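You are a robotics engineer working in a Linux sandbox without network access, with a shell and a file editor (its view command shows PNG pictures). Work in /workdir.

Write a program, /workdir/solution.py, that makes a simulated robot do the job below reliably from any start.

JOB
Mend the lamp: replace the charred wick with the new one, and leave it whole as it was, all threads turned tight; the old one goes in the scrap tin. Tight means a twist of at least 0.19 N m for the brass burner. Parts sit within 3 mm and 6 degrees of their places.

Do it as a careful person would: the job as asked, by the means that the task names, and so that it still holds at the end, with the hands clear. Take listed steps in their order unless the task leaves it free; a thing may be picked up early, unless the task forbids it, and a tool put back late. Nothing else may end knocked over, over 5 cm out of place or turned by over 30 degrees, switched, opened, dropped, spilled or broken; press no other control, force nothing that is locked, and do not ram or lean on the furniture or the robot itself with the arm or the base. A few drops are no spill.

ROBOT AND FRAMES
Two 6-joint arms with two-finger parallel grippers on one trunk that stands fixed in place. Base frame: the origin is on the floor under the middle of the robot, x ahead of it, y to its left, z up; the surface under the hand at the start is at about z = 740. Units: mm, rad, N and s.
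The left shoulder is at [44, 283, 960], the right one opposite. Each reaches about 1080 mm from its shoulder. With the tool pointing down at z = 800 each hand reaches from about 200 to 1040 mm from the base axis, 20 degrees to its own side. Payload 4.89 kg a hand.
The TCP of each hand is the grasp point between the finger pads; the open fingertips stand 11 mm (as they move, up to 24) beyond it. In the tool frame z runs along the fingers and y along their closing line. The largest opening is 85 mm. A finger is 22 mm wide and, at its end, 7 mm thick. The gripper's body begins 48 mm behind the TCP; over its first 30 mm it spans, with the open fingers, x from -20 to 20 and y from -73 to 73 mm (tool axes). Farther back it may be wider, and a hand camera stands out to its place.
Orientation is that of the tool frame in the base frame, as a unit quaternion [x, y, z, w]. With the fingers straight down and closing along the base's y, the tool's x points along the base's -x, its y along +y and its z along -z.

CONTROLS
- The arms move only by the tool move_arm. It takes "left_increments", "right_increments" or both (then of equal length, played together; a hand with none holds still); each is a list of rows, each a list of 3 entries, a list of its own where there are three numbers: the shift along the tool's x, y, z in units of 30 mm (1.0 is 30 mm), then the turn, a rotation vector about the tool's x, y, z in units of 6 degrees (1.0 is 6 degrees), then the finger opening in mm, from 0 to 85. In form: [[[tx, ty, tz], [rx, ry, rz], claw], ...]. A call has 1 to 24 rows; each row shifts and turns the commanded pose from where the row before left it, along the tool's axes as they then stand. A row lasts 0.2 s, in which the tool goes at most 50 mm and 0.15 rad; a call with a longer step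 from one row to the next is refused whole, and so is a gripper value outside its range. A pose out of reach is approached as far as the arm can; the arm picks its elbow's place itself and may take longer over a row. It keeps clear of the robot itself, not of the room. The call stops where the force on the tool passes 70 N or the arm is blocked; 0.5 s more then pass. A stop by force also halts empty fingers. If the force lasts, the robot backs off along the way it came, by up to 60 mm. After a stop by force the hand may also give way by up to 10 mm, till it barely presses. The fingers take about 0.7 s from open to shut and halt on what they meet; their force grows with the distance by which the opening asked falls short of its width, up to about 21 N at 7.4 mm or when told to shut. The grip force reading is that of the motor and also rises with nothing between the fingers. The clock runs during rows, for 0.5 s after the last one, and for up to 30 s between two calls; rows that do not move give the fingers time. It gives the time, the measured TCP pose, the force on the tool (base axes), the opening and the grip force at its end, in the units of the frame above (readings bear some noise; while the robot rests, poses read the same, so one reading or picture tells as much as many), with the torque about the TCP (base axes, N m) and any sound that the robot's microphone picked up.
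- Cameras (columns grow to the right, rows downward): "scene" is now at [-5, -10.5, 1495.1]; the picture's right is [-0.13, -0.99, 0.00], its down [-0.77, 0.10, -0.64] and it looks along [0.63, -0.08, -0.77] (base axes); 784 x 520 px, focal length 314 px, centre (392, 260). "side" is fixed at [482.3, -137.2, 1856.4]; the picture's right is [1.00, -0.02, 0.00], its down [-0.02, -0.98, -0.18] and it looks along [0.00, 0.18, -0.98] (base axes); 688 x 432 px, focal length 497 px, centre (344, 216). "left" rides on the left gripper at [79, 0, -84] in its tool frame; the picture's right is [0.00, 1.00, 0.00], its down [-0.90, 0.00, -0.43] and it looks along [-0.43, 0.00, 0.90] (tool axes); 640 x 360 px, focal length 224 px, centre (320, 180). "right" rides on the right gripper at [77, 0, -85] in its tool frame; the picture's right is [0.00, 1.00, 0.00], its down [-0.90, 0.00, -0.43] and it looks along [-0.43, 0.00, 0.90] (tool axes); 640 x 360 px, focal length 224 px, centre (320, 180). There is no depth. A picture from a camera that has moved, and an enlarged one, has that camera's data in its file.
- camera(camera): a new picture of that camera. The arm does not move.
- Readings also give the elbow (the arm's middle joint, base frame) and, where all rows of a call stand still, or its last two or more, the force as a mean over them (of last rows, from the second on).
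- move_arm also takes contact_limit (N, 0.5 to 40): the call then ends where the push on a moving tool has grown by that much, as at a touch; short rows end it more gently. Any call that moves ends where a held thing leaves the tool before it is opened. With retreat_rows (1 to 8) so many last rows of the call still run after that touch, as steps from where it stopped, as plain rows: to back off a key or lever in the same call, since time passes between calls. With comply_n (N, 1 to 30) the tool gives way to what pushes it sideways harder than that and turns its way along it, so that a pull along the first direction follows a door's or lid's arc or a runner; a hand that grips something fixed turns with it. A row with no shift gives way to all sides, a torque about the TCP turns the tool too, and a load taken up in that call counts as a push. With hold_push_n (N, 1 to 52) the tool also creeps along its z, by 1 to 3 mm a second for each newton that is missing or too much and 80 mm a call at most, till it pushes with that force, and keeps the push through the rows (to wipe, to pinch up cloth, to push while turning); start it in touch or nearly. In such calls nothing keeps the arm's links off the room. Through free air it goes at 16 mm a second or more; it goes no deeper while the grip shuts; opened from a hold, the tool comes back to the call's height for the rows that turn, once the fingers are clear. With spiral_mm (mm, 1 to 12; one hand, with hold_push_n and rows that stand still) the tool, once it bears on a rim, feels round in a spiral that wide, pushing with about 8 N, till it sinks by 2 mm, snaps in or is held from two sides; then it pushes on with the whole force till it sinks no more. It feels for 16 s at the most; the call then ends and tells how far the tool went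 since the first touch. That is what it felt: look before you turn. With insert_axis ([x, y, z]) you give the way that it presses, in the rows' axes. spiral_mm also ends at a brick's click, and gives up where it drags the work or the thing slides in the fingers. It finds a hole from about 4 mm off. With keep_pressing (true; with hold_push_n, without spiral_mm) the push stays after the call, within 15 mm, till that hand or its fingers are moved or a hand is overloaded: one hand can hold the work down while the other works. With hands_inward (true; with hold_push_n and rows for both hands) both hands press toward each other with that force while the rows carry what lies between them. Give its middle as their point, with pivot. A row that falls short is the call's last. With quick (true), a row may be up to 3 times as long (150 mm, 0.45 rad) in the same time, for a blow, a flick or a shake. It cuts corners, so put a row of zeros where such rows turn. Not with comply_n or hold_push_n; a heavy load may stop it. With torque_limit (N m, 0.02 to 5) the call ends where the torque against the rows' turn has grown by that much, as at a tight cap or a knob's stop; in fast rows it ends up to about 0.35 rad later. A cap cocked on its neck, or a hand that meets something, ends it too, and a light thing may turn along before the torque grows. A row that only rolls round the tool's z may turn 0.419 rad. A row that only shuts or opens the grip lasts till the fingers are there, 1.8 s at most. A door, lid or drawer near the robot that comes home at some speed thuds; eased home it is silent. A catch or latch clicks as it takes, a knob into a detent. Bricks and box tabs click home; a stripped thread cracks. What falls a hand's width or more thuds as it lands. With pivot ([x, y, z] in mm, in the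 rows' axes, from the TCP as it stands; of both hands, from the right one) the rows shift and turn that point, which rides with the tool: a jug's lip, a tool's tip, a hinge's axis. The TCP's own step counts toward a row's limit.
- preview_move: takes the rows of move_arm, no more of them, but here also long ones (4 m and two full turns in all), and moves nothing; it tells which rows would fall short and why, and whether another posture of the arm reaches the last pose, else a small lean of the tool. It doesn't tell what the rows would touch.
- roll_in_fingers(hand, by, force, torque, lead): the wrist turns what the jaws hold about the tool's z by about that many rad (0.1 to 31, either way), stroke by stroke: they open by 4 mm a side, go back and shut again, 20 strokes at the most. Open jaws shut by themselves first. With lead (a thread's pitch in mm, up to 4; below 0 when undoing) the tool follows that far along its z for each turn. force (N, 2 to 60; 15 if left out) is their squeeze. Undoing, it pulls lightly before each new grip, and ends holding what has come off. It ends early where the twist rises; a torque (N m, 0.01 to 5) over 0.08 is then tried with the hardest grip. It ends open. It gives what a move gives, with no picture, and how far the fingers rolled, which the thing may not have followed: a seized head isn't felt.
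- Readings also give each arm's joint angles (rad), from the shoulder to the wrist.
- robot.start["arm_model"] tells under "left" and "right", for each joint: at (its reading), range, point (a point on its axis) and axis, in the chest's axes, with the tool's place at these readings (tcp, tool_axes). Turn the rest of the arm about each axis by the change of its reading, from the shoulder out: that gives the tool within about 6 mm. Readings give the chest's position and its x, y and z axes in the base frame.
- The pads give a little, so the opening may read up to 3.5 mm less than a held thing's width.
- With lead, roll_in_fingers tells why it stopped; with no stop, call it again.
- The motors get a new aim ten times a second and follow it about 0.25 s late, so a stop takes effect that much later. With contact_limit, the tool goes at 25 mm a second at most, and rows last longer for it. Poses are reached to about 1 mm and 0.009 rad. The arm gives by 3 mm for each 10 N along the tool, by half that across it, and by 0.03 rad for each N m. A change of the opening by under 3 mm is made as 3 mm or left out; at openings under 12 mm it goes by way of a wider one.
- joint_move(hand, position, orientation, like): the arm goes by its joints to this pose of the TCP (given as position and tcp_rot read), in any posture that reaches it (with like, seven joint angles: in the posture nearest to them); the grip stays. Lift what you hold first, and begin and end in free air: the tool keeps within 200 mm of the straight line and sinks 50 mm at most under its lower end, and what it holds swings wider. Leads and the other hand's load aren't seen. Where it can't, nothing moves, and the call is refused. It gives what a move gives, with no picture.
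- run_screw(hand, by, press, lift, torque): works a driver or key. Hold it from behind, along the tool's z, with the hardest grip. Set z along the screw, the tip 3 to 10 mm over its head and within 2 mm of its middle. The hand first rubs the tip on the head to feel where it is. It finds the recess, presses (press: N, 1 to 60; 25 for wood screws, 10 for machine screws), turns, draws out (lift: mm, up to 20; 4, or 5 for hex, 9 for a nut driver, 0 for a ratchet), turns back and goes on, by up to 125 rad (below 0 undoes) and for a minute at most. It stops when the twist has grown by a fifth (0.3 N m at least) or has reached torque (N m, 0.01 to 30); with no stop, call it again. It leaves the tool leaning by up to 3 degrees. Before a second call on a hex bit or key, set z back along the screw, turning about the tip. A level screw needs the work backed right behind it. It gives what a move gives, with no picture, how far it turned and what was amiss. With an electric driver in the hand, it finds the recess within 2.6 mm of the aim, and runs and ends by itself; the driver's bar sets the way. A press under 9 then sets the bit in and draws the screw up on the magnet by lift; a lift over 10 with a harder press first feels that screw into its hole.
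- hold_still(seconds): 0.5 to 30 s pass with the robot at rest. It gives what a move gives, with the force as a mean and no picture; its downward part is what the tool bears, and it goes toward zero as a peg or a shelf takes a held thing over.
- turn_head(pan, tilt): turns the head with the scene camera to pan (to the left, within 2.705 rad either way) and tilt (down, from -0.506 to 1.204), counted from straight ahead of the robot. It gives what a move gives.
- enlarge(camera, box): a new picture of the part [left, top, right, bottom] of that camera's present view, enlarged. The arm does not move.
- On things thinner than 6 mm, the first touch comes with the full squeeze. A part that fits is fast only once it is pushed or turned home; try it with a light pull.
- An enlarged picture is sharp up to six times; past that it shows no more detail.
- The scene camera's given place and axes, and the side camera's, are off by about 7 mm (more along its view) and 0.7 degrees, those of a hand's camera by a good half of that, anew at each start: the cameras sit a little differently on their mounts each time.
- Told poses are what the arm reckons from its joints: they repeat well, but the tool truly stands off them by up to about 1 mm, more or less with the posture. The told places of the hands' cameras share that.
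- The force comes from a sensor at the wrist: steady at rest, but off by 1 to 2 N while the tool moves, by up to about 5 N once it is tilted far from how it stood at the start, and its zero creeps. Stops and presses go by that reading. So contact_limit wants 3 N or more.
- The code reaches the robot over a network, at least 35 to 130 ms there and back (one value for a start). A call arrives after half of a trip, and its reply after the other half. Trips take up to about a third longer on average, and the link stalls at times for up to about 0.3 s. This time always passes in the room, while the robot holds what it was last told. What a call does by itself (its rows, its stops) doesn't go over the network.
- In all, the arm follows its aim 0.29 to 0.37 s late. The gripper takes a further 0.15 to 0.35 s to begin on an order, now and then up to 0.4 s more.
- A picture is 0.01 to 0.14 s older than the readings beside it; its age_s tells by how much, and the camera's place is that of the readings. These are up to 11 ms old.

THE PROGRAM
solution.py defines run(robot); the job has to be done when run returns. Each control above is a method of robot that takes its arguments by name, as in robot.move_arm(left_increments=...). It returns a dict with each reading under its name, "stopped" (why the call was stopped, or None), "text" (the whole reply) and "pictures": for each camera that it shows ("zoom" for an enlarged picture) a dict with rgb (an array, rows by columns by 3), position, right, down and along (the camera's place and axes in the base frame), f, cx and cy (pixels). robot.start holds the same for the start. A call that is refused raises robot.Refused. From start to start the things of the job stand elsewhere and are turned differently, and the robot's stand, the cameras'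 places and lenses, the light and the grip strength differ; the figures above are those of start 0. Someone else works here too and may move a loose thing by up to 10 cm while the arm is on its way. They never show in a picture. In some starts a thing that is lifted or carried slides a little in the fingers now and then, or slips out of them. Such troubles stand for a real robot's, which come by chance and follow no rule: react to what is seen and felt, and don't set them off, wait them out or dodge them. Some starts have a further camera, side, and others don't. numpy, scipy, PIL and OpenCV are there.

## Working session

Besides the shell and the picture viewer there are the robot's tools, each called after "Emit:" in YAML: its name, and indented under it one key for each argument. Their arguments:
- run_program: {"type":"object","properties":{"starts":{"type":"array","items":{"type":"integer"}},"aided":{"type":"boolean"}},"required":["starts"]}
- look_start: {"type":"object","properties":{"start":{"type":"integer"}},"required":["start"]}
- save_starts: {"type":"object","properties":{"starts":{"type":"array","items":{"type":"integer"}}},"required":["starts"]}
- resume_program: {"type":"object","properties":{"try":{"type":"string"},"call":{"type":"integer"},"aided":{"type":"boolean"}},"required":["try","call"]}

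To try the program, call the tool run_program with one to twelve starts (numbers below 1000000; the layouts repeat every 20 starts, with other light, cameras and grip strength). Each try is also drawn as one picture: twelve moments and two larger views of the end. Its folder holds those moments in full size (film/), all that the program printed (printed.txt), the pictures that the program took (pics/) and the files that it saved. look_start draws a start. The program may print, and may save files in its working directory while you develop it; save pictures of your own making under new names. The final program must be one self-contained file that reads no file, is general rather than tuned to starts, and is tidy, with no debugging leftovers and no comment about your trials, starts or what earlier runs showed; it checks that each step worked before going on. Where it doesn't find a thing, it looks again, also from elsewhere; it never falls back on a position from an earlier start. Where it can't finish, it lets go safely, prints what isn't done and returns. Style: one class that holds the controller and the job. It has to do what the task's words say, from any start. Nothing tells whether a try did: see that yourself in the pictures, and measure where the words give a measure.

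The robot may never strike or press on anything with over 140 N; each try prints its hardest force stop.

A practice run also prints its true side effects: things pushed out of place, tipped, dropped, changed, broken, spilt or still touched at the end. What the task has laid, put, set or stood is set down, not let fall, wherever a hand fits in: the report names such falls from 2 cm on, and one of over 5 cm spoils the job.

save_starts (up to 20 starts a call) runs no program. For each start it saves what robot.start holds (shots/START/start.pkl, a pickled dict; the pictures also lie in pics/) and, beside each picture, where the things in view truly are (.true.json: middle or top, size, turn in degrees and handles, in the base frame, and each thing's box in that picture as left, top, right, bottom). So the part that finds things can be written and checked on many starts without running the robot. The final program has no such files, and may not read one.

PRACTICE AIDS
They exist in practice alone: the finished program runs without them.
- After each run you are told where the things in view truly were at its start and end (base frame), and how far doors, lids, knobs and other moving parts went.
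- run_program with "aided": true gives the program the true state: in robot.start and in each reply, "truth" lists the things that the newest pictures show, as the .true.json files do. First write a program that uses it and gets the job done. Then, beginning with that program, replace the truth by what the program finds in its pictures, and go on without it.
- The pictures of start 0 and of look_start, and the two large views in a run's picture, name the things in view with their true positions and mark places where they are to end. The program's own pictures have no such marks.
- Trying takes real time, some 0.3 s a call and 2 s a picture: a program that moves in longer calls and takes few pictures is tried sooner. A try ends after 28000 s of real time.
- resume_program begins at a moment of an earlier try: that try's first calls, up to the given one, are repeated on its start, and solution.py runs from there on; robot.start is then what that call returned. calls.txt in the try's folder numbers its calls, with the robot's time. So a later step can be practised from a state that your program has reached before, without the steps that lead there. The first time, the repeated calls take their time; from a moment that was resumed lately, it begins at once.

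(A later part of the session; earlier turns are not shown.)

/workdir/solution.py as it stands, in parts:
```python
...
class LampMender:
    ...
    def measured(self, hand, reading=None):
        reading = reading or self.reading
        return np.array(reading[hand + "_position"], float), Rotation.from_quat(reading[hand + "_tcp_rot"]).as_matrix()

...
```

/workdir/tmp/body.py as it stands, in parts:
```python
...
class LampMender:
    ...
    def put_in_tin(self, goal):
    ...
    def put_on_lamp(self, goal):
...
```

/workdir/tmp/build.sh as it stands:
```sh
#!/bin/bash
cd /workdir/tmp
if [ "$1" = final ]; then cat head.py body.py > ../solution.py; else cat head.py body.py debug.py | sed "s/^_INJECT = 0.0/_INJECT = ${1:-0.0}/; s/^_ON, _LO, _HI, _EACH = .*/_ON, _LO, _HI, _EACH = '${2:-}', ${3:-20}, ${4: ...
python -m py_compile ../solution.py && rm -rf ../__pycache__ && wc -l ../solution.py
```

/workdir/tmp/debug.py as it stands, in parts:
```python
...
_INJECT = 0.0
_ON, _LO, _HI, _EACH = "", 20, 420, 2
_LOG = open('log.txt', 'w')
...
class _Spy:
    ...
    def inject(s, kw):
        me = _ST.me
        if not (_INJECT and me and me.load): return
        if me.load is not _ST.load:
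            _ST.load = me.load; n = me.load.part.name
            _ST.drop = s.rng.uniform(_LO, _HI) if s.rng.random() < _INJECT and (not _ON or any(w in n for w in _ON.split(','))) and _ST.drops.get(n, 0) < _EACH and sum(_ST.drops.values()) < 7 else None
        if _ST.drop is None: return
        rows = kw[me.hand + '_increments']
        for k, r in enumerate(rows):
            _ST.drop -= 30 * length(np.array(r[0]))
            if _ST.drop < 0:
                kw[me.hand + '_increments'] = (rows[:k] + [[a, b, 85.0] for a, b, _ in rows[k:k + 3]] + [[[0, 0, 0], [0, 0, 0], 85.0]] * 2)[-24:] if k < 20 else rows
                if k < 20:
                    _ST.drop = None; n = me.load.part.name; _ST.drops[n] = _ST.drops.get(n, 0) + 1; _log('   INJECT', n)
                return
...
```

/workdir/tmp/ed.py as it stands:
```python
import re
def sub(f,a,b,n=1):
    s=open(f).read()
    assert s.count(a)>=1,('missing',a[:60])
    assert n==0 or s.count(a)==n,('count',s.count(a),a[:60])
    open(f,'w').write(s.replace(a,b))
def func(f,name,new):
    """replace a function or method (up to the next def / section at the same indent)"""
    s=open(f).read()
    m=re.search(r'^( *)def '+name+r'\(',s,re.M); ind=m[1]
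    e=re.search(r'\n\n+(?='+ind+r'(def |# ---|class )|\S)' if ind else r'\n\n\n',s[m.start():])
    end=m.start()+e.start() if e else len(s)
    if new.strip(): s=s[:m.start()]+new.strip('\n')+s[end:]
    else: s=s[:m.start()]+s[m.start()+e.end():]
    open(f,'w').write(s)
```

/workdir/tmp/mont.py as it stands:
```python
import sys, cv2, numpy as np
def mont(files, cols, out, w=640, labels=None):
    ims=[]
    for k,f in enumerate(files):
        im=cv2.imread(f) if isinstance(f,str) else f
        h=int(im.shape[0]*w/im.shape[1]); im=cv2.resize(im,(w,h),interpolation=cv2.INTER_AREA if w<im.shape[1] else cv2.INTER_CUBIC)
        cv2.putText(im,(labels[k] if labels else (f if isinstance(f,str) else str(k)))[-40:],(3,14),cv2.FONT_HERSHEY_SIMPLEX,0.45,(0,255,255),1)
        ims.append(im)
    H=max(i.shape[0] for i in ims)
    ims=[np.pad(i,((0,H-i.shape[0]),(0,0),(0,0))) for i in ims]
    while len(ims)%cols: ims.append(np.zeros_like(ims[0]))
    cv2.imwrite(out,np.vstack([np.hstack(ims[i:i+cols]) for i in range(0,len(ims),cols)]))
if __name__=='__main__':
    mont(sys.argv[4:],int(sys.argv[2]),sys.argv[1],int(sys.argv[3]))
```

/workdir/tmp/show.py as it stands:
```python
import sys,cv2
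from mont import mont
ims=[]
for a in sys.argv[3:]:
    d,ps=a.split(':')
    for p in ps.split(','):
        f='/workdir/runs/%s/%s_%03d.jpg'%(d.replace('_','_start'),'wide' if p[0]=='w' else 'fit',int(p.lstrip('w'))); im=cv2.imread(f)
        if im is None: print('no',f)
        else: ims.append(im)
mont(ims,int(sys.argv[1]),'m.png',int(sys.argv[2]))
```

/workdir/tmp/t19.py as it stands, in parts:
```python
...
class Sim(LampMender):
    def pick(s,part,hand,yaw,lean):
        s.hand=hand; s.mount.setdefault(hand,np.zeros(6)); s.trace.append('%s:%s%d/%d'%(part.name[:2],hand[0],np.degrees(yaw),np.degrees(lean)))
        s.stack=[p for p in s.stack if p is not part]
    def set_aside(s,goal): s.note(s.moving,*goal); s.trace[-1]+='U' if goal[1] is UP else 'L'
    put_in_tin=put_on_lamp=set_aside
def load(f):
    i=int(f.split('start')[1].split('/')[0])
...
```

```bash
cd /workdir/tmp; python - <<'EOF'
from ed import *
sub('t19.py',"    put_in_tin=put_on_lamp=set_aside\n","    def put_in_tin(s,goal): s.set_aside(goal)\n    def put_on_lamp(s,goal): s.set_aside(goal)\n")
EOF
timeout 550 python t19.py chimney 8 v | cut -c6-
```

```text
26 0 1 [452. -62.] wall343 font169 h-108 ch:l-108/52U
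26 1 2 [471. 117.] wall325 font123 h-71 ch:l-71/112L ch:l90/52U
26 2 2 [470.  80.] wall326 font109 h26 ch:l26/119L ch:l90/52U
26 3 1 [437.  66.] wall359 font140 h-96 ch:l-96/52U
26 4 2 [464.  63.] wall331 font112 h-57 ch:l-57/119L ch:l90/52U
26 5 2 [449. 100.] wall347 font135 h-60 ch:l-60/112L ch:l90/52U
26 6 -1 [483.  69.] wall312 font94 h57
26 7 1 [435.  33.] wall360 font142 h123 ch:l-56/-59U
30 0 2 [613. 100.] wall267 font135 h94 ch:l-85/-112L ch:l90/59U
30 1 1 [553. 154.] wall326 font166 h-71 ch:l-71/52U
30 2 1 [548. 208.] wall331 font168 h-169 ch:l10/-59U
30 3 1 [558. 167.] wall321 font158 h155 ch:l-24/-59U
30 4 1 [587. 180.] wall292 font129 h-139 ch:l40/-59U
30 5 1 [560. 139.] wall320 font164 h-96 ch:l83/-59U
30 6 1 [814. 143.] wall65 font108 h-109 ch:l70/-59U
30 7 1 [606.  53.] wall273 font174 h-151 ch:l28/-59U
32 0 1 [687.  73.] wall253 font105 h164 ch:l-15/-59U
32 1 1 [634. 209.] wall305 font127 h130 ch:l-49/-59U
32 2 1 [635. 117.] wall304 font122 h112 ch:l-67/-59U
32 3 2 [722. 310.] wall218 font155 h-33 ch:l-33/97L ch:l90/52U
32 4 1 [563. 159.] wall377 font188 h-62 ch:l-62/52U
32 5 2 [641.  96.] wall298 font125 h-33 ch:l-33/119L ch:l90/52U
32 6 1 [591. 139.] wall349 font161 h-156 ch:l23/-59U
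32 7 2 [627. 121.] wall313 font129 h-30 ch:l-30/119L ch:l90/52U
33 0 1 [658. 289.] wall273 font235 h149 ch:l-30/-59U
33 1 2 [659. 206.] wall273 font156 h-13 ch:l-13/105L ch:l90/67U
33 2 1 [664. 139.] wall268 font95 h-162 ch:l17/-59U
33 3 1 [622. 271.] wall309 font230 h170 ch:l-9/-59U
33 4 1 [650. 201.] wall282 font156 h-141 ch:l38/-59U
33 5 1 [585. 178.] wall346 font176 h-42 ch:l-42/75U
33 6 1 [624. 163.] wall308 font138 h-134 ch:l45/-59U
33 7 1 [618. 227.] wall313 font193 h-146 ch:l33/-59U
34 0 2 [630.  35.] wall269 font162 h138 ch:l-41/-105L ch:l90/75U
34 1 1 [647.  52.] wall253 font146 h-81 ch:l-81/59U
34 2 1 [ 592. -192.] wall307 font390 h-96 ch:r-96/52U
34 3 1 [ 526. -115.] wall373 font326 h-91 ch:l-91/67U
34 4 1 [599.  26.] wall300 font172 h106 ch:l106/67U
34 5 1 [590.  28.] wall310 font172 h-75 ch:l-75/59U
34 6 1 [ 555. -164.] wall345 font368 h174 ch:l-5/-59U
34 7 2 [662.  44.] wall238 font157 h74 ch:l74/97L ch:l90/75U
35 0 1 [717.  -6.] wall166 font152 h-111 ch:l68/-67U
35 1 2 [622. 125.] wall262 font140 h46 ch:l46/105L ch:l90/52U
35 2 1 [633.  49.] wall251 font157 h97 ch:l97/45U
35 3 1 [592. 156.] wall291 font169 h58 ch:l58/52U
35 4 1 [527. 159.] wall356 font234 h118 ch:l118/52U
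35 5 1 [573. 128.] wall310 font188 h111 ch:l111/52U
35 6 1 [539. 177.] wall345 font225 h44 ch:l44/52U
35 7 -1 [653.  93.] wall230 font117 h85
ey {1: 34, 2: 12, -1: 2} 56
```

```bash
cd /workdir/tmp; python - <<'EOF'
from ed import *
sub('debug.py','_ON, _LO, _HI, _EACH = "", 20, 420, 2','_ON, _LO, _HI, _EACH, _TIP = "", 20, 420, 2, 0')
sub('debug.py',"""                kw[me.hand + '_increments'] = (rows[:k] + [[a, b, 85.0]""","""                if _TIP and k < 14 and me.measured(me.hand)[0][2] > 940:
                    a = s.rng.uniform(-np.pi, np.pi); n = int(s.rng.integers(_TIP - 1, _TIP + 2))
                    rows = rows[:k] + [[[0, 0, 0], [1.3 * np.cos(a), 1.3 * np.sin(a), 0], 0.0]] * n + [[[0, 0, 0], [0, 0, 0], 0.0]]; k += n
                kw[me.hand + '_increments'] = (rows[:k] + [[a, b, 85.0]""")
sub('build.sh',"_EACH = '${2:-}', ${3:-20}, ${4:-420}, ${5:-2}/","_EACH, _TIP = '${2:-}', ${3:-20}, ${4:-420}, ${5:-2}, ${6:-0}/")
sub('build.sh',"s/^_ON, _LO, _HI, _EACH = .*/","s/^_ON, _LO, _HI, _EACH, _TIP = .*/")
EOF
./build.sh 1.0 chimney,wick 190 260 1 4; grep -n "^_ON" ../solution.py
```

```text
1367 ../solution.py
1250:_ON, _LO, _HI, _EACH, _TIP = 'chimney,wick', 190, 260, 1, 4
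```

Emit:
run_program:
  starts: [30,32,33,34,35,27]
  aided: true

```text
start 30: the program ran to its end; ended at 224 s after 104 calls; force stops 0; side effects: ol chimney broken; picture: runs/020_start30/film.png
truly, at the start (base frame, mm): oil lamp font middle [715.0, 189.0, 797.0], turned -70.0 degrees; wick middle [689.0, 61.0, 755.0], turned -179.0 degrees; glass chimney middle [715.0, 189.0, 896.0], turned -70.0 degrees; milk glass shade middle [715.0, 189.0, 890.0], turned -70.0 degrees; brass burner middle [715.0, 189.0, 842.0], turned -70.0 degrees; scrap tin top [753.0, -177.0, 744.0], turned -81.0 degrees
truly, at the end (base frame, mm): oil lamp font middle [715.0, 189.0, 797.0], turned -70.0 degrees; wick middle [689.0, 61.0, 755.0], turned -179.0 degrees; glass chimney middle [1686.0, 7439.0, -59992.0], turned -64.0 degrees; milk glass shade middle [600.0, 328.0, 792.0], turned -70.0 degrees; brass burner middle [715.0, 189.0, 842.0], turned -70.0 degrees; scrap tin top [753.0, -177.0, 744.0], turned -81.0 degrees; scrap tin middle [753.0, -177.0, 751.0], turned -81.0 degrees; brass stem middle [595.0, -480.0, 762.0], turned -90.0 degrees; tree leaflet middle [976.0, -169.0, 873.0], turned 90.0 degrees; ruby bead middle [595.0, -547.0, 754.0], turned -90.0 degrees
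Setback: the chimney slipped out of the fingers.
Stopped: cannot find the chimney. Not done: the new wick is not fitted; the burner is not fitted; the chimney is not fitted; the shade is not fitted; the charred wick is not in the tin.
real 498 s, cpu 134 s, robot 224 s, pics 62, calls 104

start 32: the program ran to its end; ended at 461 s after 277 calls; force stops 0; side effects: none; picture: runs/020_start32/film.png
truly, at the start (base frame, mm): oil lamp font middle [752.0, 157.0, 797.0], turned -105.0 degrees; wick middle [670.0, 278.0, 755.0], turned 105.0 degrees; glass chimney middle [752.0, 157.0, 896.0], turned -105.0 degrees; milk glass shade middle [752.0, 157.0, 890.0], turned -105.0 degrees; brass burner middle [752.0, 157.0, 842.0], turned -105.0 degrees; scrap tin top [752.0, -188.0, 744.0], turned -66.0 degrees; scrap tin middle [752.0, -188.0, 751.0], turned -66.0 degrees; lamp leaflet middle [1024.0, 309.0, 873.0], turned -90.0 degrees
truly, at the end (base frame, mm): oil lamp font middle [751.0, 157.0, 797.0], turned -105.0 degrees; wick middle [751.0, 157.0, 842.0], turned 37.0 degrees; glass chimney middle [751.0, 157.0, 896.0], turned -111.0 degrees; milk glass shade middle [751.0, 157.0, 891.0], turned -105.0 degrees; brass burner middle [751.0, 157.0, 843.0], turned 65.0 degrees; charred wick middle [751.0, -187.0, 759.0], turned -97.0 degrees; scrap tin top [752.0, -188.0, 744.0], turned -66.0 degrees; lamp leaflet middle [1024.0, 309.0, 873.0], turned -90.0 degrees
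Setback: the chimney slipped out of the fingers.
Setback: the charred wick slipped out of the fingers.
Setback: the new wick slipped out of the fingers.
Setback: the hand met something on its way to the new wick.
Setback: the hand met something on its way to the new wick.
The lamp is mended.
real 792 s, cpu 43 s, robot 461 s, pics 91, calls 277

start 33: the program ran to its end; ended at 210 s after 104 calls; force stops 0; side effects: ol chimney broken; picture: runs/020_start33/film.png
truly, at the start (base frame, mm): oil lamp font middle [718.0, 61.0, 797.0], turned -77.0 degrees; wick middle [779.0, -126.0, 755.0], turned -150.0 degrees; glass chimney middle [718.0, 61.0, 896.0], turned -77.0 degrees; milk glass shade middle [718.0, 61.0, 890.0], turned -77.0 degrees; brass burner middle [718.0, 61.0, 842.0], turned -77.0 degrees; scrap tin top [816.0, -299.0, 744.0], turned -77.0 degrees; scrap tin middle [816.0, -299.0, 751.0], turned -77.0 degrees
truly, at the end (base frame, mm): oil lamp font middle [718.0, 61.0, 797.0], turned -77.0 degrees; wick middle [779.0, -126.0, 755.0], turned -150.0 degrees; glass chimney middle [1857.0, 7377.0, -59979.0], turned 78.0 degrees; milk glass shade middle [648.0, 271.0, 792.0], turned -76.0 degrees; brass burner middle [718.0, 61.0, 842.0], turned -77.0 degrees; charred wick middle [718.0, 61.0, 842.0], turned -77.0 degrees; scrap tin top [816.0, -299.0, 744.0], turned -77.0 degrees; scrap tin middle [816.0, -299.0, 751.0], turned -77.0 degrees
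Setback: the chimney slipped out of the fingers.
Setback: no hand can get at the chimney.
Stopped: the arm was stopped on its way. Not done: the new wick is not fitted; the burner is not fitted; the chimney is not fitted; the shade is not fitted; the charred wick is not in the tin.
real 439 s, cpu 118 s, robot 210 s, pics 60, calls 104

start 34: the program ran to its end; ended at 645 s after 352 calls; force stops 0; side effects: none; picture: runs/020_start34/film.png
truly, at the start (base frame, mm): oil lamp font middle [625.0, 197.0, 797.0], turned -90.0 degrees; wick middle [718.0, 273.0, 755.0], turned 143.0 degrees; glass chimney middle [625.0, 197.0, 896.0], turned -90.0 degrees; milk glass shade middle [625.0, 197.0, 890.0], turned -90.0 degrees; brass burner middle [625.0, 197.0, 842.0], turned -90.0 degrees; scrap tin top [728.0, -105.0, 744.0], turned -118.0 degrees; scrap tin middle [728.0, -105.0, 751.0], turned -118.0 degrees
truly, at the end (base frame, mm): oil lamp font middle [625.0, 197.0, 797.0], turned -90.0 degrees; wick middle [608.0, 278.0, 755.0], turned -118.0 degrees; glass chimney middle [800.0, 150.0, 805.0], turned -23.0 degrees; milk glass shade middle [577.0, 447.0, 792.0], turned -97.0 degrees; brass burner middle [761.0, 424.0, 764.0], turned 75.0 degrees; charred wick middle [728.0, -104.0, 759.0], turned -75.0 degrees; scrap tin top [728.0, -105.0, 744.0], turned -118.0 degrees; brass stem middle [595.0, -430.0, 762.0], turned -90.0 degrees; lamp leaflet middle [974.0, 309.0, 873.0], turned -90.0 degrees; ruby bead middle [595.0, -497.0, 754.0], turned -90.0 degrees
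Setback: the chimney slipped out of the fingers.
Setback: the hand met something on its way to the chimney.
Setback: the hand met something on its way to the chimney.
Setback: the hand met something on its way to the chimney.
Setback: the hand met something on its way to the chimney.
Setback: the hand met something on its way to the chimney.
Setback: the hand met something on its way to the chimney.
Setback: the hand met something on its way to the chimney.
Setback: the arm was stopped on its way.
Setback: no hand can get at the chimney.
Setback: the charred wick slipped out of the fingers.
Setback: the new wick slipped out of the fingers.
Stopped: the hand met something on its way to the new wick. Not done: the new wick is not fitted; the burner is not fitted; the chimney is not fitted; the shade is not fitted.
real 1252 s, cpu 199 s, robot 645 s, pics 125, calls 352

start 35: the program ran to its end; ended at 233 s after 110 calls; force stops 0; side effects: none; picture: runs/020_start35/film.png
truly, at the start (base frame, mm): oil lamp font middle [761.0, 141.0, 797.0], turned -74.0 degrees; wick middle [642.0, 265.0, 755.0], turned -102.0 degrees; glass chimney middle [761.0, 141.0, 896.0], turned -74.0 degrees; milk glass shade middle [761.0, 141.0, 890.0], turned -74.0 degrees; brass burner middle [761.0, 141.0, 842.0], turned -74.0 degrees; scrap tin top [679.0, -197.0, 744.0], turned -116.0 degrees; scrap tin middle [679.0, -197.0, 751.0], turned -116.0 degrees; brass stem middle [595.0, -380.0, 762.0], turned -90.0 degrees; lamp leaflet middle [974.0, 359.0, 873.0], turned -90.0 degrees
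truly, at the end (base frame, mm): oil lamp font middle [761.0, 141.0, 797.0], turned -74.0 degrees; wick middle [642.0, 265.0, 755.0], turned -102.0 degrees; glass chimney middle [814.0, 395.0, 766.0], turned -10.0 degrees; milk glass shade middle [648.0, 457.0, 792.0], turned -75.0 degrees; brass burner middle [761.0, 141.0, 842.0], turned -74.0 degrees; charred wick middle [761.0, 141.0, 842.0], turned -74.0 degrees; scrap tin top [679.0, -197.0, 744.0], turned -116.0 degrees; scrap tin middle [679.0, -197.0, 751.0], turned -116.0 degrees; brass stem middle [595.0, -380.0, 762.0], turned -90.0 degrees; scrolled arm middle [733.0, -407.0, 781.0], turned 0.0 degrees; scrolled arm middle [733.0, -449.0, 781.0], turned 0.0 degrees; ruby bead middle [595.0, -447.0, 754.0], turned -90.0 degrees; scrolled arm middle [733.0, -491.0, 781.0], turned 0.0 degrees; slotted rail middle [727.0, -470.0, 757.0], turned -90.0 degrees; brass hub middle [595.0, -535.0, 754.0], turned -90.0 degrees
Setback: the chimney slipped out of the fingers.
Stopped: cannot find the chimney. Not done: the new wick is not fitted; the burner is not fitted; the chimney is not fitted; the shade is not fitted; the charred wick is not in the tin.
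real 464 s, cpu 135 s, robot 233 s, pics 65, calls 110

start 27: the program ran to its end; ended at 383 s after 232 calls; force stops 0; side effects: none; picture: runs/020_start27/film.png
truly, at the start (base frame, mm): oil lamp font middle [828.0, 86.0, 797.0], turned -40.0 degrees; wick middle [656.0, -28.0, 755.0], turned 109.0 degrees; glass chimney middle [828.0, 86.0, 896.0], turned -40.0 degrees; milk glass shade middle [828.0, 86.0, 890.0], turned -40.0 degrees; brass burner middle [828.0, 86.0, 842.0], turned -40.0 degrees; scrap tin top [877.0, -103.0, 744.0], turned -138.0 degrees; lamp leaflet middle [930.0, 306.0, 873.0], turned -45.0 degrees
truly, at the end (base frame, mm): oil lamp font middle [828.0, 86.0, 797.0], turned -40.0 degrees; wick middle [656.0, -28.0, 755.0], turned 109.0 degrees; glass chimney middle [727.0, -65.0, 805.0], turned -22.0 degrees; milk glass shade middle [603.0, 137.0, 792.0], turned -37.0 degrees; brass burner middle [828.0, 86.0, 842.0], turned -40.0 degrees; charred wick middle [828.0, 86.0, 842.0], turned -40.0 degrees; scrap tin top [877.0, -103.0, 744.0], turned -138.0 degrees; scrap tin middle [877.0, -103.0, 751.0], turned -138.0 degrees; lamp leaflet middle [930.0, 306.0, 873.0], turned -45.0 degrees
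Setback: the chimney slipped out of the fingers.
Setback: the right hand's camera does not see the lamp.
Setback: no hand can get at the chimney.
Setback: the right hand's camera does not see the lamp.
Setback: the right hand's camera does not see the lamp.
Setback: no hand can get at the chimney.
Setback: the hand met something on its way to the chimney.
Setback: no hand can get at the chimney.
Setback: no hand can get at the chimney.
Setback: no hand can get at the chimney.
Setback: no hand can get at the burner.
Setback: no hand can get at the burner.
Stopped: no hand can get at the burner. Not done: the new wick is not fitted; the burner is not fitted; the chimney is not fitted; the shade is not fitted; the charred wick is not in the tin.
real 739 s, cpu 168 s, robot 383 s, pics 128, calls 232
```

```bash
cd /workdir; cat > tmp/lg.sh <<'EOF'
#!/bin/bash
# lg.sh 020_34 from to [regex to drop]
d=/workdir/runs/${1/_/_start}
awk -v a=$2 -v b=$3 '{c=substr($2,2)+0; if(c>=a&&c<=b)print}' $d/log.txt | grep -Ev "${4:-XXXX}" | sed -E 's/^ *[0-9.]+ //; s/([0-9]{2})\.[0-9]+([], ])/\1\2/g; s/\.0([], ])/\1/g; s/, /,/g; s/ +/ /g; s/; the commanded.*tool got//' | cut -c1-175
EOF
chmod +x tmp/lg.sh; tmp/lg.sh 020_34 50 100 "search p.* q 0\.[012]" | head -42; echo; tmp/lg.sh 020_32 150 215 "search p.* q 0\.[012]" | grep -A30 "locate new" | head -36
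```

```text
c50 INJECT chimney
c50 SOUND heard: thud
c50 RAISE the chimney slipped out of the fingers
c50 > recover chimney
c51 < grip 60 = 60.5
c51 > locate chimney
c57 fit chimney search p24 [10,10,0.25] q 0.67 c [704,-1.2,767] d [0.7,-0.8,1.2] tilt 99 ERR [-0.5,0.8,1.7] ttilt 98
c59 fit chimney confirm p25 [8,6,0.15] q 0.8 c [705,-3,768] d [0.4,-2.4,-0.2] tilt 99 ERR [0.1,-1,2.1] ttilt 98
c59 FOUND chimney [705,-3,768] axis [0.98,-0.16,-0.16] truth [705,-2,766] 98 stack 2
c60 fit burner sight p26 [15] q 0.79 c [623,196,842] d [0.5,-2,0] tilt 0 ERR [-1.1,-0.3,0.5] ttilt 0
c60 > bring chimney set_aside
c60 < plan chimney [[576,32,740],[0,0,1]] = None
c60 < plan chimney [[776,440,740],[0,0,1]] = None
c60 < plan chimney [[560,-16,740],[0,0,1]] = None
c60 < plan chimney [[792,392,740],[0,0,1]] = None
c60 < plan chimney [[568,-184,740],[0,0,1]] = None
c60 < plan chimney [[568,-240,740],[0,0,1]] = None
c60 < plan chimney [[568,-128,740],[0,0,1]] = None
c60 < plan chimney [[576,32,740],[0,0,1]] = None
c60 < plan chimney [[576,-32,777],[0,0.99,-0.15]] = ['left',-0.16,1.83]
c60 > pick chimney left -0.16 1.83
c63 fit chimney sight p27 [15,6,0.15] q 0.82 c [705,-2,766] d [0.2,1.4,-1.8] tilt 99 ERR [0.12,0,0.02] ttilt 98
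c65 STOP row 8 (left hand): touch [734,-6.8,810] F [-0.6,-0.1,0] Tz 0 w 60.5
c65 RAISE the hand met something on its way to the chimney
c65 > recover chimney
c66 < grip 60 = 60.5
c66 > locate chimney
c70 fit chimney search p29 [10,10,0.25] q 0.8 c [705,-2,766] d [0.4,-1,-0.5] tilt 99 ERR [0.52,-0.05,0.36] ttilt 98
c72 fit chimney confirm p30 [8,6,0.15] q 0.8 c [704,-3.1,768] d [-0.7,-1.5,1.4] tilt 99 ERR [-0.1,-1.1,2.2] ttilt 98
c72 FOUND chimney [704,-3.1,768] axis [0.98,-0.15,-0.16] truth [705,-2,766] 98 stack 2
c73 fit burner sight p31 [15] q 0.73 c [623,196,842] d [0.06,-0.1,0] tilt 0 ERR [-1.1,-0.4,0.5] ttilt 0
c73 > bring chimney set_aside
c73 < plan chimney [[576,32,740],[0,0,1]] = None
c73 < plan chimney [[776,440,740],[0,0,1]] = None
c73 < plan chimney [[560,-16,740],[0,0,1]] = None
c73 < plan chimney [[792,392,740],[0,0,1]] = None
c73 < plan chimney [[568,-184,740],[0,0,1]] = None
c73 < plan chimney [[568,-240,740],[0,0,1]] = None
c73 < plan chimney [[568,-128,740],[0,0,1]] = None
c73 < plan chimney [[576,32,740],[0,0,1]] = None
c73 < plan chimney [[576,-32,777],[0,0.99,-0.15]] = ['left',-0.16,1.83]
c73 > pick chimney left -0.16 1.83

c158 > locate new wick
c163 fit new wick search p58 [10] q 0.82 c [701,246,755] d [-0.96,0.32,0] tilt 0 ERR [-0.02,0.33,0] ttilt 0
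c165 fit new wick confirm p59 [8] q 0.8 c [701,246,755] d [-0.03,-0.19,0] tilt 0 ERR [-0.05,0.14,0] ttilt 0
c165 FOUND new wick [701,246,755] axis [0,0,1] truth [701,246,755] 0 stack 0
c165 > bring new wick put_on_lamp
c165 < plan new wick [[750,156,827],[0,0,1]] = ['left',1.31,0.14]
c165 > pick new wick left 1.31 0.14
c168 fit new wick sight p60 [15] q 0.66 c [701,246,755] d [0.4,-0.13,0] tilt 0 ERR [0.36,0.01,0] ttilt 0
c169 STOP row 15 (left hand): touch [700,244,781] F [0.2,0.5,1.1] Tz 0.03 w 48.0
c169 RAISE the hand met something on its way to the new wick
c169 > recover new wick
c170 < grip 48 = 48.0
c170 > locate new wick
c176 fit new wick search p64 [4,4,0.15] q 0.82 c [701,246,754] d [0.01,0.05,-0.76] tilt 0.3 ERR [-0.02,0.38,-0.76] ttilt 0
c178 fit new wick confirm p65 [8,6,0.15] q 0.79 c [700,246,754] d [-0.28,-0.17,0.46] tilt 0.5 ERR [-0.24,0.27,-0.31] ttilt 0
c178 FOUND new wick [700,246,755] axis [0,0,1] truth [701,246,755] 0 stack 0
c178 > bring new wick put_on_lamp
c178 < plan new wick [[750,156,827],[0,0,1]] = ['left',1.31,0.14]
c178 > pick new wick left 1.31 0.14
c181 fit new wick sight p66 [15] q 0.66 c [701,246,755] d [0.78,-0.19,0] tilt 0 ERR [0.4,0.05,0] ttilt 0
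c183 fit new wick sight p67 [8] q 0.62 c [701,246,755] d [0.18,0.29,0] tilt 0 ERR [0.59,0.34,0] ttilt 0
c184 < grip 0 = 25.2
c185 fit new wick sight p68 [8] q 0.54 c [702,246,755] d [1.1,0,0] tilt 0 ERR [-0.35,0.39,0] ttilt 1
c188 fit font sight p69 [15] q 0.76 c [751,156,797] d [0.26,0.24,0] tilt 0 ERR [0.19,-0.19,0.5] ttilt 0
c188 > lower [751,156,827] [0,0,1] 28.0
c190 > check_load
c191 fit new wick check_load p70 [10,12,0.2] q 0.59 c [751,157,884] d [0.01,0.07,-0.11] tilt 0.85 ERR [0.2,0.31,-0.02] ttilt 1
c193 STOP row 17 (left hand): touch [748,156,867] F [0.7,0.6,1.1] Tz 0.01 w 25.2
c193 at [748,156,867] F [0.7,0.6,1.1]
c193 > let_go
c194 < grip 48 = 48.4
c196 fit new wick let_go p71 [6,6,0.12] q 0.73 c [750,156,841] d [-0.94,-0.11,-0.18] tilt 0.41 ERR [-0.65,-0.3,-0.18] ttilt 0
c196 > bring burner put_on_lamp
c196 < plan burner [[751,156,818],[0,0,1]] [0] = ['left',0,0]
c196 > pick burner left 0 0.0
c199 fit burner sight p72 [15] q 0.87 c [656,-0.3,764] d [0.01,-0.37,0] tilt 0 ERR [-0.64,-0.28,0.5] ttilt 0
```

```bash
cd /workdir; grep -h "STOP" runs/020_start34/log.txt runs/020_start32/log.txt runs/020_start27/log.txt runs/020_start33/log.txt | grep -v "torque grew" | sed -E 's/^ *[0-9.]+ //; s/; the commanded.*tool got//; s/ +/ /g' | cut -c1-200; cd tmp; python show.py 3 500 020_34:27,29 020_32:60,64; cat ../runs/020_start34/calls.txt | sed -n 62,68p
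```

```text
c37 STOP row 6 (left hand): touch [760.7, 79.0, 843.1] F [0.2, 0.6, 0.3] Tz 0.01 w 54.1
c65 STOP row 8 (left hand): touch [734.8, -6.8, 810.9] F [-0.6, -0.1, 0.0] Tz 0.0 w 60.5
c78 STOP row 8 (left hand): touch [734.9, -7.2, 810.0] F [-0.2, 0.2, -0.1] Tz -0.01 w 60.5
c90 STOP row 8 (left hand): touch [731.8, -6.1, 810.6] F [-1.0, 0.1, 0.6] Tz 0.0 w 60.5
c103 STOP row 9 (left hand): touch [734.3, -7.4, 808.8] F [0.0, -0.2, 0.1] Tz 0.01 w 60.5
c116 STOP row 9 (left hand): touch [734.2, -7.1, 808.8] F [0.2, 0.1, 0.2] Tz 0.0 w 60.5
c128 STOP row 9 (left hand): touch [731.3, -6.6, 808.2] F [-0.5, 0.3, -0.3] Tz -0.01 w 60.5
c140 STOP row 9 (left hand): touch [731.9, -6.6, 807.6] F [-0.2, 0.4, 0.3] Tz -0.01 w 60.5
c177 STOP row 3 (left hand): touch [589.0, 360.7, 858.7] F [-0.3, 0.1, -2.0] Tz 0.0 w 54.1
c211 STOP row 6 (left hand): touch [799.8, 184.8, 774.5] F [0.1, -0.2, -0.1] Tz 0.0 w 33.9
c228 STOP row 6 (left hand): touch [790.1, 141.9, 853.4] F [0.2, 0.3, 0.8] Tz -0.03 w 33.9
c266 STOP row 6 (left hand): touch [759.8, 424.0, 778.9] F [0.4, -0.3, 0.2] Tz 0.0 w 54.7
c304 STOP row 11 (left hand): touch [727.9, -103.8, 782.2] F [0.3, -0.2, 1.5] Tz 0.0 w 25.0
c339 STOP row 6 (left hand): touch [577.2, 447.2, 842.6] F [0.5, -0.2, -1.5] Tz 0.0 w 53.8
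c348 STOP row 3 (left hand): touch [612.1, 261.1, 826.5] F [0.7, -1.3, 0.1] Tz 0.04 w 48.0
c37 STOP row 6 (left hand): touch [800.2, 400.4, 842.7] F [0.5, 0.4, 1.0] Tz -0.02 w 52.0
c93 STOP row 6 (left hand): touch [656.0, -0.1, 779.0] F [0.4, 0.3, 0.7] Tz -0.01 w 53.2
c132 STOP row 11 (left hand): touch [749.9, -186.4, 782.1] F [0.7, 0.2, 1.4] Tz 0.0 w 23.7
c157 STOP row 14 (left hand): touch [700.6, 245.0, 780.9] F [1.1, 0.1, 1.5] Tz 0.01 w 48.0
c169 STOP row 15 (left hand): touch [700.2, 244.1, 781.0] F [0.2, 0.5, 1.1] Tz 0.03 w 48.0
c193 STOP row 17 (left hand): touch [748.0, 156.9, 867.5] F [0.7, 0.6, 1.1] Tz 0.01 w 25.2
c211 STOP row 20 (left hand): touch [750.8, 156.9, 859.5] F [0.2, -0.4, 0.1] Tz 0.0 w 54.9
c251 STOP row 20 (left hand): touch [750.0, 157.2, 945.4] F [0.6, 0.0, 1.3] Tz 0.02 w 34.1
c270 STOP row 8 (left hand): touch [749.2, 157.2, 941.0] F [0.4, 0.4, 1.4] Tz 0.04 w 52.0
c39 STOP row 6 (left hand): touch [597.8, 133.6, 848.6] F [0.8, 0.5, -1.4] Tz 0.02 w 53.2
c160 STOP row 14 (right hand): touch [882.6, -59.8, 764.9] F [-1.5, 0.0, 1.1] Tz -0.04 w 60.5
c213 STOP row 6 (right hand): touch [727.3, -65.4, 857.4] F [-1.1, -0.3, 1.0] Tz 0.0 w 33.7
c37 STOP row 6 (left hand): touch [648.3, 271.4, 843.3] F [-0.3, 0.0, -1.4] Tz -0.01 w 52.4
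62 106.2 s move_arm
63 106.3 s enlarge
64 107.9 s move_arm
65 110.2 s move_arm
66 111.1 s move_arm
67 112.4 s move_arm
68 113.8 s move_arm
```

View /workdir/runs/020_start34/film.png

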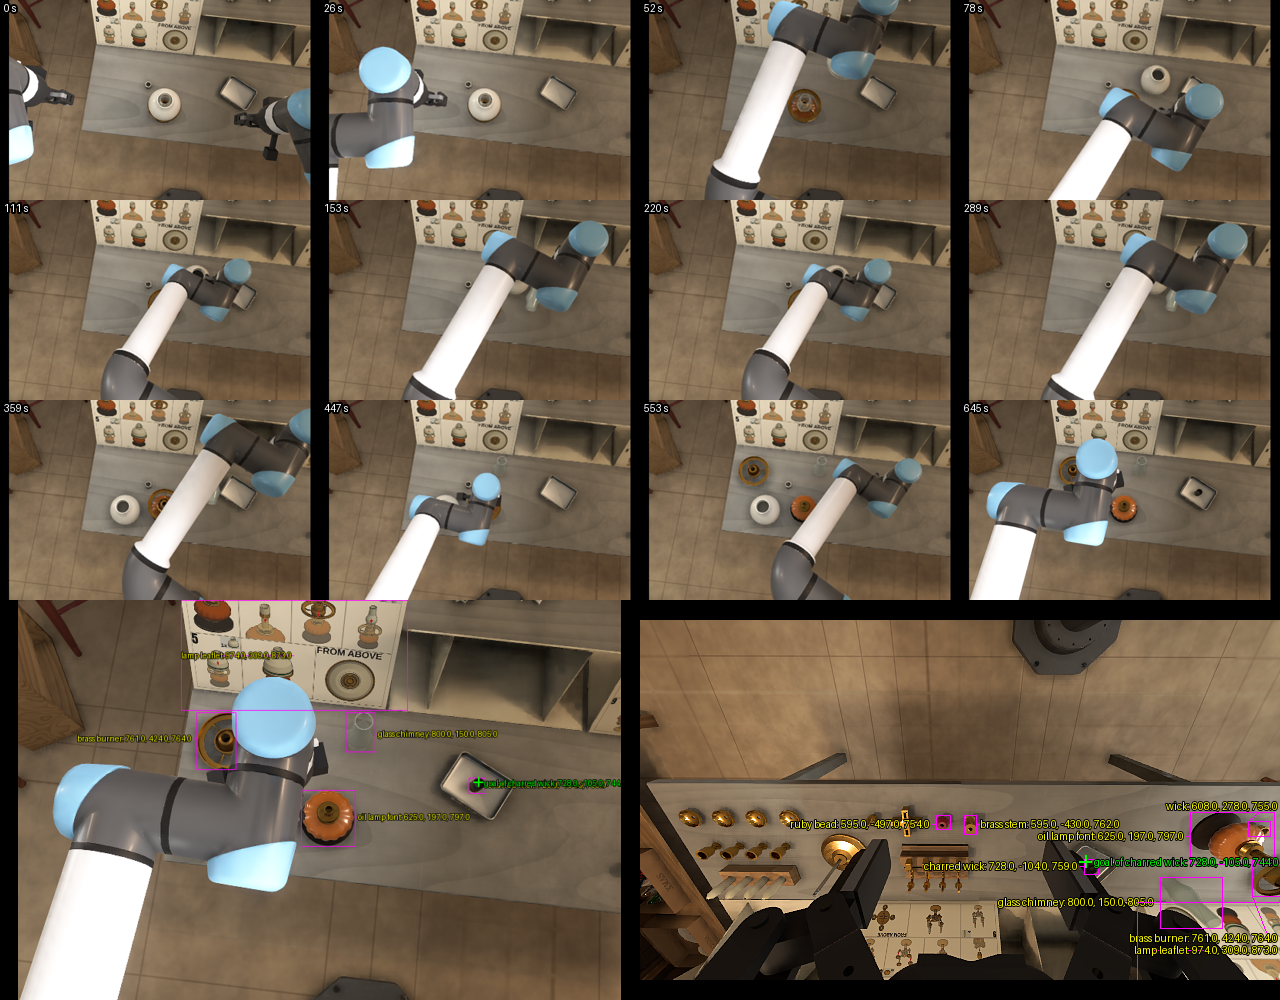

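```bash
cd /workdir; tmp/lg.sh 020_27 48 240 "search p.* q (0\.[012]|-)|= None|grip |fit .* sight|recover" | head -48; echo; tmp/lg.sh 020_35 48 110 "search p.* q (0\.[01]|-)|= None" | head -12; echo;  tmp/lg.sh 020_33 48 110 "search p.* q (0\.[012]|-)|= None" | tail -12
```

```text
c50 > lower [720,24,740] [0,0,1]
c52 INJECT chimney
c52 SOUND heard: thud
c52 RAISE the chimney slipped out of the fingers
c53 > locate chimney
c60 fit chimney search p28 [10,10,0.25] q 0.5 c [874,-96,752] d [20,-3.4,-29] tilt 86 ERR [149,-153,-53] ttilt 0
c61 fit chimney search p29 [10,10,0.25] q 0.31 c [814,-106,817] d [11,-12,17] tilt 40 ERR [89,-163,12] ttilt 0
c63 fit chimney confirm p30 [8,6,0.15] q 0.43 c [889,-105,752] d [21,-14,11] tilt 96 ERR [164,-162,-53] ttilt 0
c63 FOUND chimney [889,-105,752] axis [-0.72,-0.68,-0.11] truth [725,57,805] 0 stack 2
c64 > bring chimney set_aside
c64 < plan chimney [[720,24,740],[0,0,1]] = ['right',0.76,-1.05]
c64 > pick chimney right 0.76 -1.05
c65 > calibrate
c75 < calibrate = False
c75 mount [0,0,0] [0,0,0]
c75 RAISE the right hand's camera does not see the lamp
c76 > locate chimney
c82 fit chimney search p41 [10,10,0.25] q 0.41 c [860,-89,749] d [4.9,-0.7,-25] tilt 92 ERR [135,-146,-55] ttilt 0
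c84 fit chimney confirm p42 [8,6,0.15] q 0.47 c [863,-89,741] d [5.3,-2,-9.7] tilt 91 ERR [138,-146,-63] ttilt 0
c84 FOUND chimney [863,-89,741] axis [-0.78,-0.63,-0.02] truth [725,57,805] 0 stack 2
c85 > bring chimney set_aside
c85 RAISE no hand can get at the chimney
c86 > locate chimney
c90 fit chimney search p46 [10] q 0.33 c [727,53,805] d [-0.06,0.1,0] tilt 0 ERR [2.2,-3.2,0] ttilt 0
c91 fit chimney search p47 [10,10,0.25] q 0.48 c [863,-90,747] d [6.5,-3.1,-30] tilt 89 ERR [138,-147,-57] ttilt 0
c92 fit chimney search p48 [10,10,0.25] q 0.44 c [853,-96,750] d [2,3.1,-33] tilt 70 ERR [128,-153,-54] ttilt 0
c94 fit chimney confirm p49 [8,6,0.15] q 0.44 c [861,-89,746] d [-5.5,3.8,0.9] tilt 91 ERR [136,-146,-58] ttilt 0
c94 FOUND chimney [861,-89,746] axis [0.71,0.7,-0.03] truth [725,57,805] 0 stack 2
c95 > bring chimney set_aside
c95 < plan chimney [[773,-109,777],[-0.7,0.7,-0.15]] = ['right',0.78,1.83]
c95 > pick chimney right 0.78 1.83
c95 > calibrate
c105 < calibrate = False
c105 mount [0,0,0] [0,0,0]
c105 RAISE the right hand's camera does not see the lamp
c106 > locate chimney
c111 fit chimney search p59 [10] q 0.35 c [727,53,805] d [-0.02,0.23,0] tilt 0 ERR [2.5,-3.2,0] ttilt 0
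c112 fit chimney search p60 [10,10,0.25] q 0.42 c [861,-87,747] d [-0.8,4.5,-31] tilt 88 ERR [136,-144,-57] ttilt 0
c114 fit chimney confirm p61 [8,6,0.15] q 0.48 c [863,-89,743] d [2.6,-2.1,-2.4] tilt 90 ERR [138,-146,-61] ttilt 0
c114 FOUND chimney [863,-89,743] axis [-0.77,-0.64,-0] truth [725,57,805] 0 stack 2
c115 > bring chimney set_aside
c115 < plan chimney [[728,-64,740],[0,0,1]] = ['right',0.69,-1.31]
c115 > pick chimney right 0.69 -1.31
c115 > calibrate
c125 < calibrate = False
c125 mount [0,0,0] [0,0,0]
c125 RAISE the right hand's camera does not see the lamp
c126 > locate chimney

c48 > lower [776,320,740] [0,0,1]
c49 INJECT chimney
c49 SOUND heard: thud
c49 RAISE the chimney slipped out of the fingers
c49 > recover chimney
c50 < grip 60 = 60.0
c50 > locate chimney
c56 fit chimney search p24 [10,10,0.25] q 0.42 c [815,395,765] d [-1.3,1.1,-1.6] tilt 98 ERR [1,0.5,-0.3] ttilt 98
c57 fit chimney search p25 [10,10,0.25] q 0.42 c [816,396,761] d [0.2,1.2,-8.5] tilt 96 ERR [2.4,1.2,-4.4] ttilt 98
c58 fit chimney search p26 [10,10,0.25] q 0.33 c [830,455,791] d [-1.8,2.8,-5.1] tilt 53 ERR [16,60,25] ttilt 98
c61 fit chimney confirm p28 [8,6,0.15] q 0.36 c [814,394,763] d [-0.1,-1.1,-3.2] tilt 97 ERR [0.6,-0.3,-2.2] ttilt 98
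c65 fit chimney search p31 [10,10,0.25] q 0.45 c [814,394,764] d [-6.8,0.7,-4.7] tilt 97 ERR [0.7,-0.5,-1.3] ttilt 98

c82 fit chimney search p45 [10,10,0.25] q 0.34 c [771,-240,802] d [-5.5,-5.2,-5.6] tilt 29 ERR [-1085,-7617,60781] ttilt 71
c85 fit chimney confirm p47 [8,6,0.15] q 0.15 c [776,-242,807] d [2.3,3.6,2.1] tilt 24 ERR [-1081,-7619,60786] ttilt 71
c88 fit chimney search p49 [10,10,0.25] q 0.31 c [741,-498,818] d [8.5,-4,16] tilt 37 ERR [-1115,-7875,60797] ttilt 71
c91 fit chimney search p52 [10,10,0.25] q 0.36 c [807,-239,794] d [10,-6.5,-11] tilt 31 ERR [-1050,-7616,60773] ttilt 71
c93 fit chimney confirm p53 [8,6,0.15] q 0.34 c [805,-242,790] d [-0.5,-0.9,-4.1] tilt 31 ERR [-1051,-7619,60769] ttilt 71
c96 fit chimney search p55 [10,10,0.25] q 0.36 c [751,-643,786] d [2.3,-5.6,-5.5] tilt 58 ERR [-1105,-8020,60765] ttilt 71
c97 fit chimney search p56 [10,10,0.25] q 0.5 c [755,-610,781] d [-3.3,-6.9,20] tilt 90 ERR [-1101,-7987,60760] ttilt 71
c99 fit chimney search p58 [10,10,0.25] q 0.55 c [753,-657,777] d [-13,-14,21] tilt 110 ERR [-1104,-8034,60756] ttilt 71
c100 SHORT [674,-152,1088] for [661,-262,1030] [0.59,1.09,0,0.02,1.11,1.57,0.59]
c100 RAISE the arm was stopped on its way
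c102 T {'oil lamp font': ([718,61,797],0),'wick': ([779,-126,755],0),'glass chimney': ([1857,7377,-59979],71),'milk glass shade': ([648,271,792],0),'brass burner': ([718,61,84
c102 > withdraw
```

```bash
cd /workdir/tmp; ls ../runs/020_start27/wide* ../runs/020_start35/wide* | sed 's/.*start//' | tr '\n' ' '; python - <<'EOF'
import glob,cv2
from mont import mont
d='/workdir/runs/020_start27'
P=[z for z in sorted(glob.glob(d+'/pics/*.png')) if '/000_' not in z]
w=sorted(glob.glob(d+'/wide*'))
ims=[cv2.imread(w[0]),cv2.imread(d+'/fit_028.jpg'),cv2.imread(d+'/fit_046.jpg')]+[cv2.imread(P[k]) for k in (30,31,34)]
d='/workdir/runs/020_start35'
ims+=[cv2.imread(sorted(glob.glob(d+'/wide*'))[0]),cv2.imread(d+'/fit_024.jpg'),cv2.imread(d+'/fit_028.jpg')]
mont(ims,3,'m.png',520)
EOF
```

```text
27/wide_024.jpg 27/wide_037.jpg 27/wide_044.jpg 27/wide_056.jpg 27/wide_068.jpg 27/wide_075.jpg 27/wide_088.jpg 27/wide_095.jpg 27/wide_102.jpg 27/wide_109.jpg 27/wide_121.jpg 27/wide_124.jpg 35/wide_022.jpg 35/wide_029.jpg 35/wide_036.jpg 35/wide_043.jpg 35/wide_050.jpg 35/wide_057.jpg 
```

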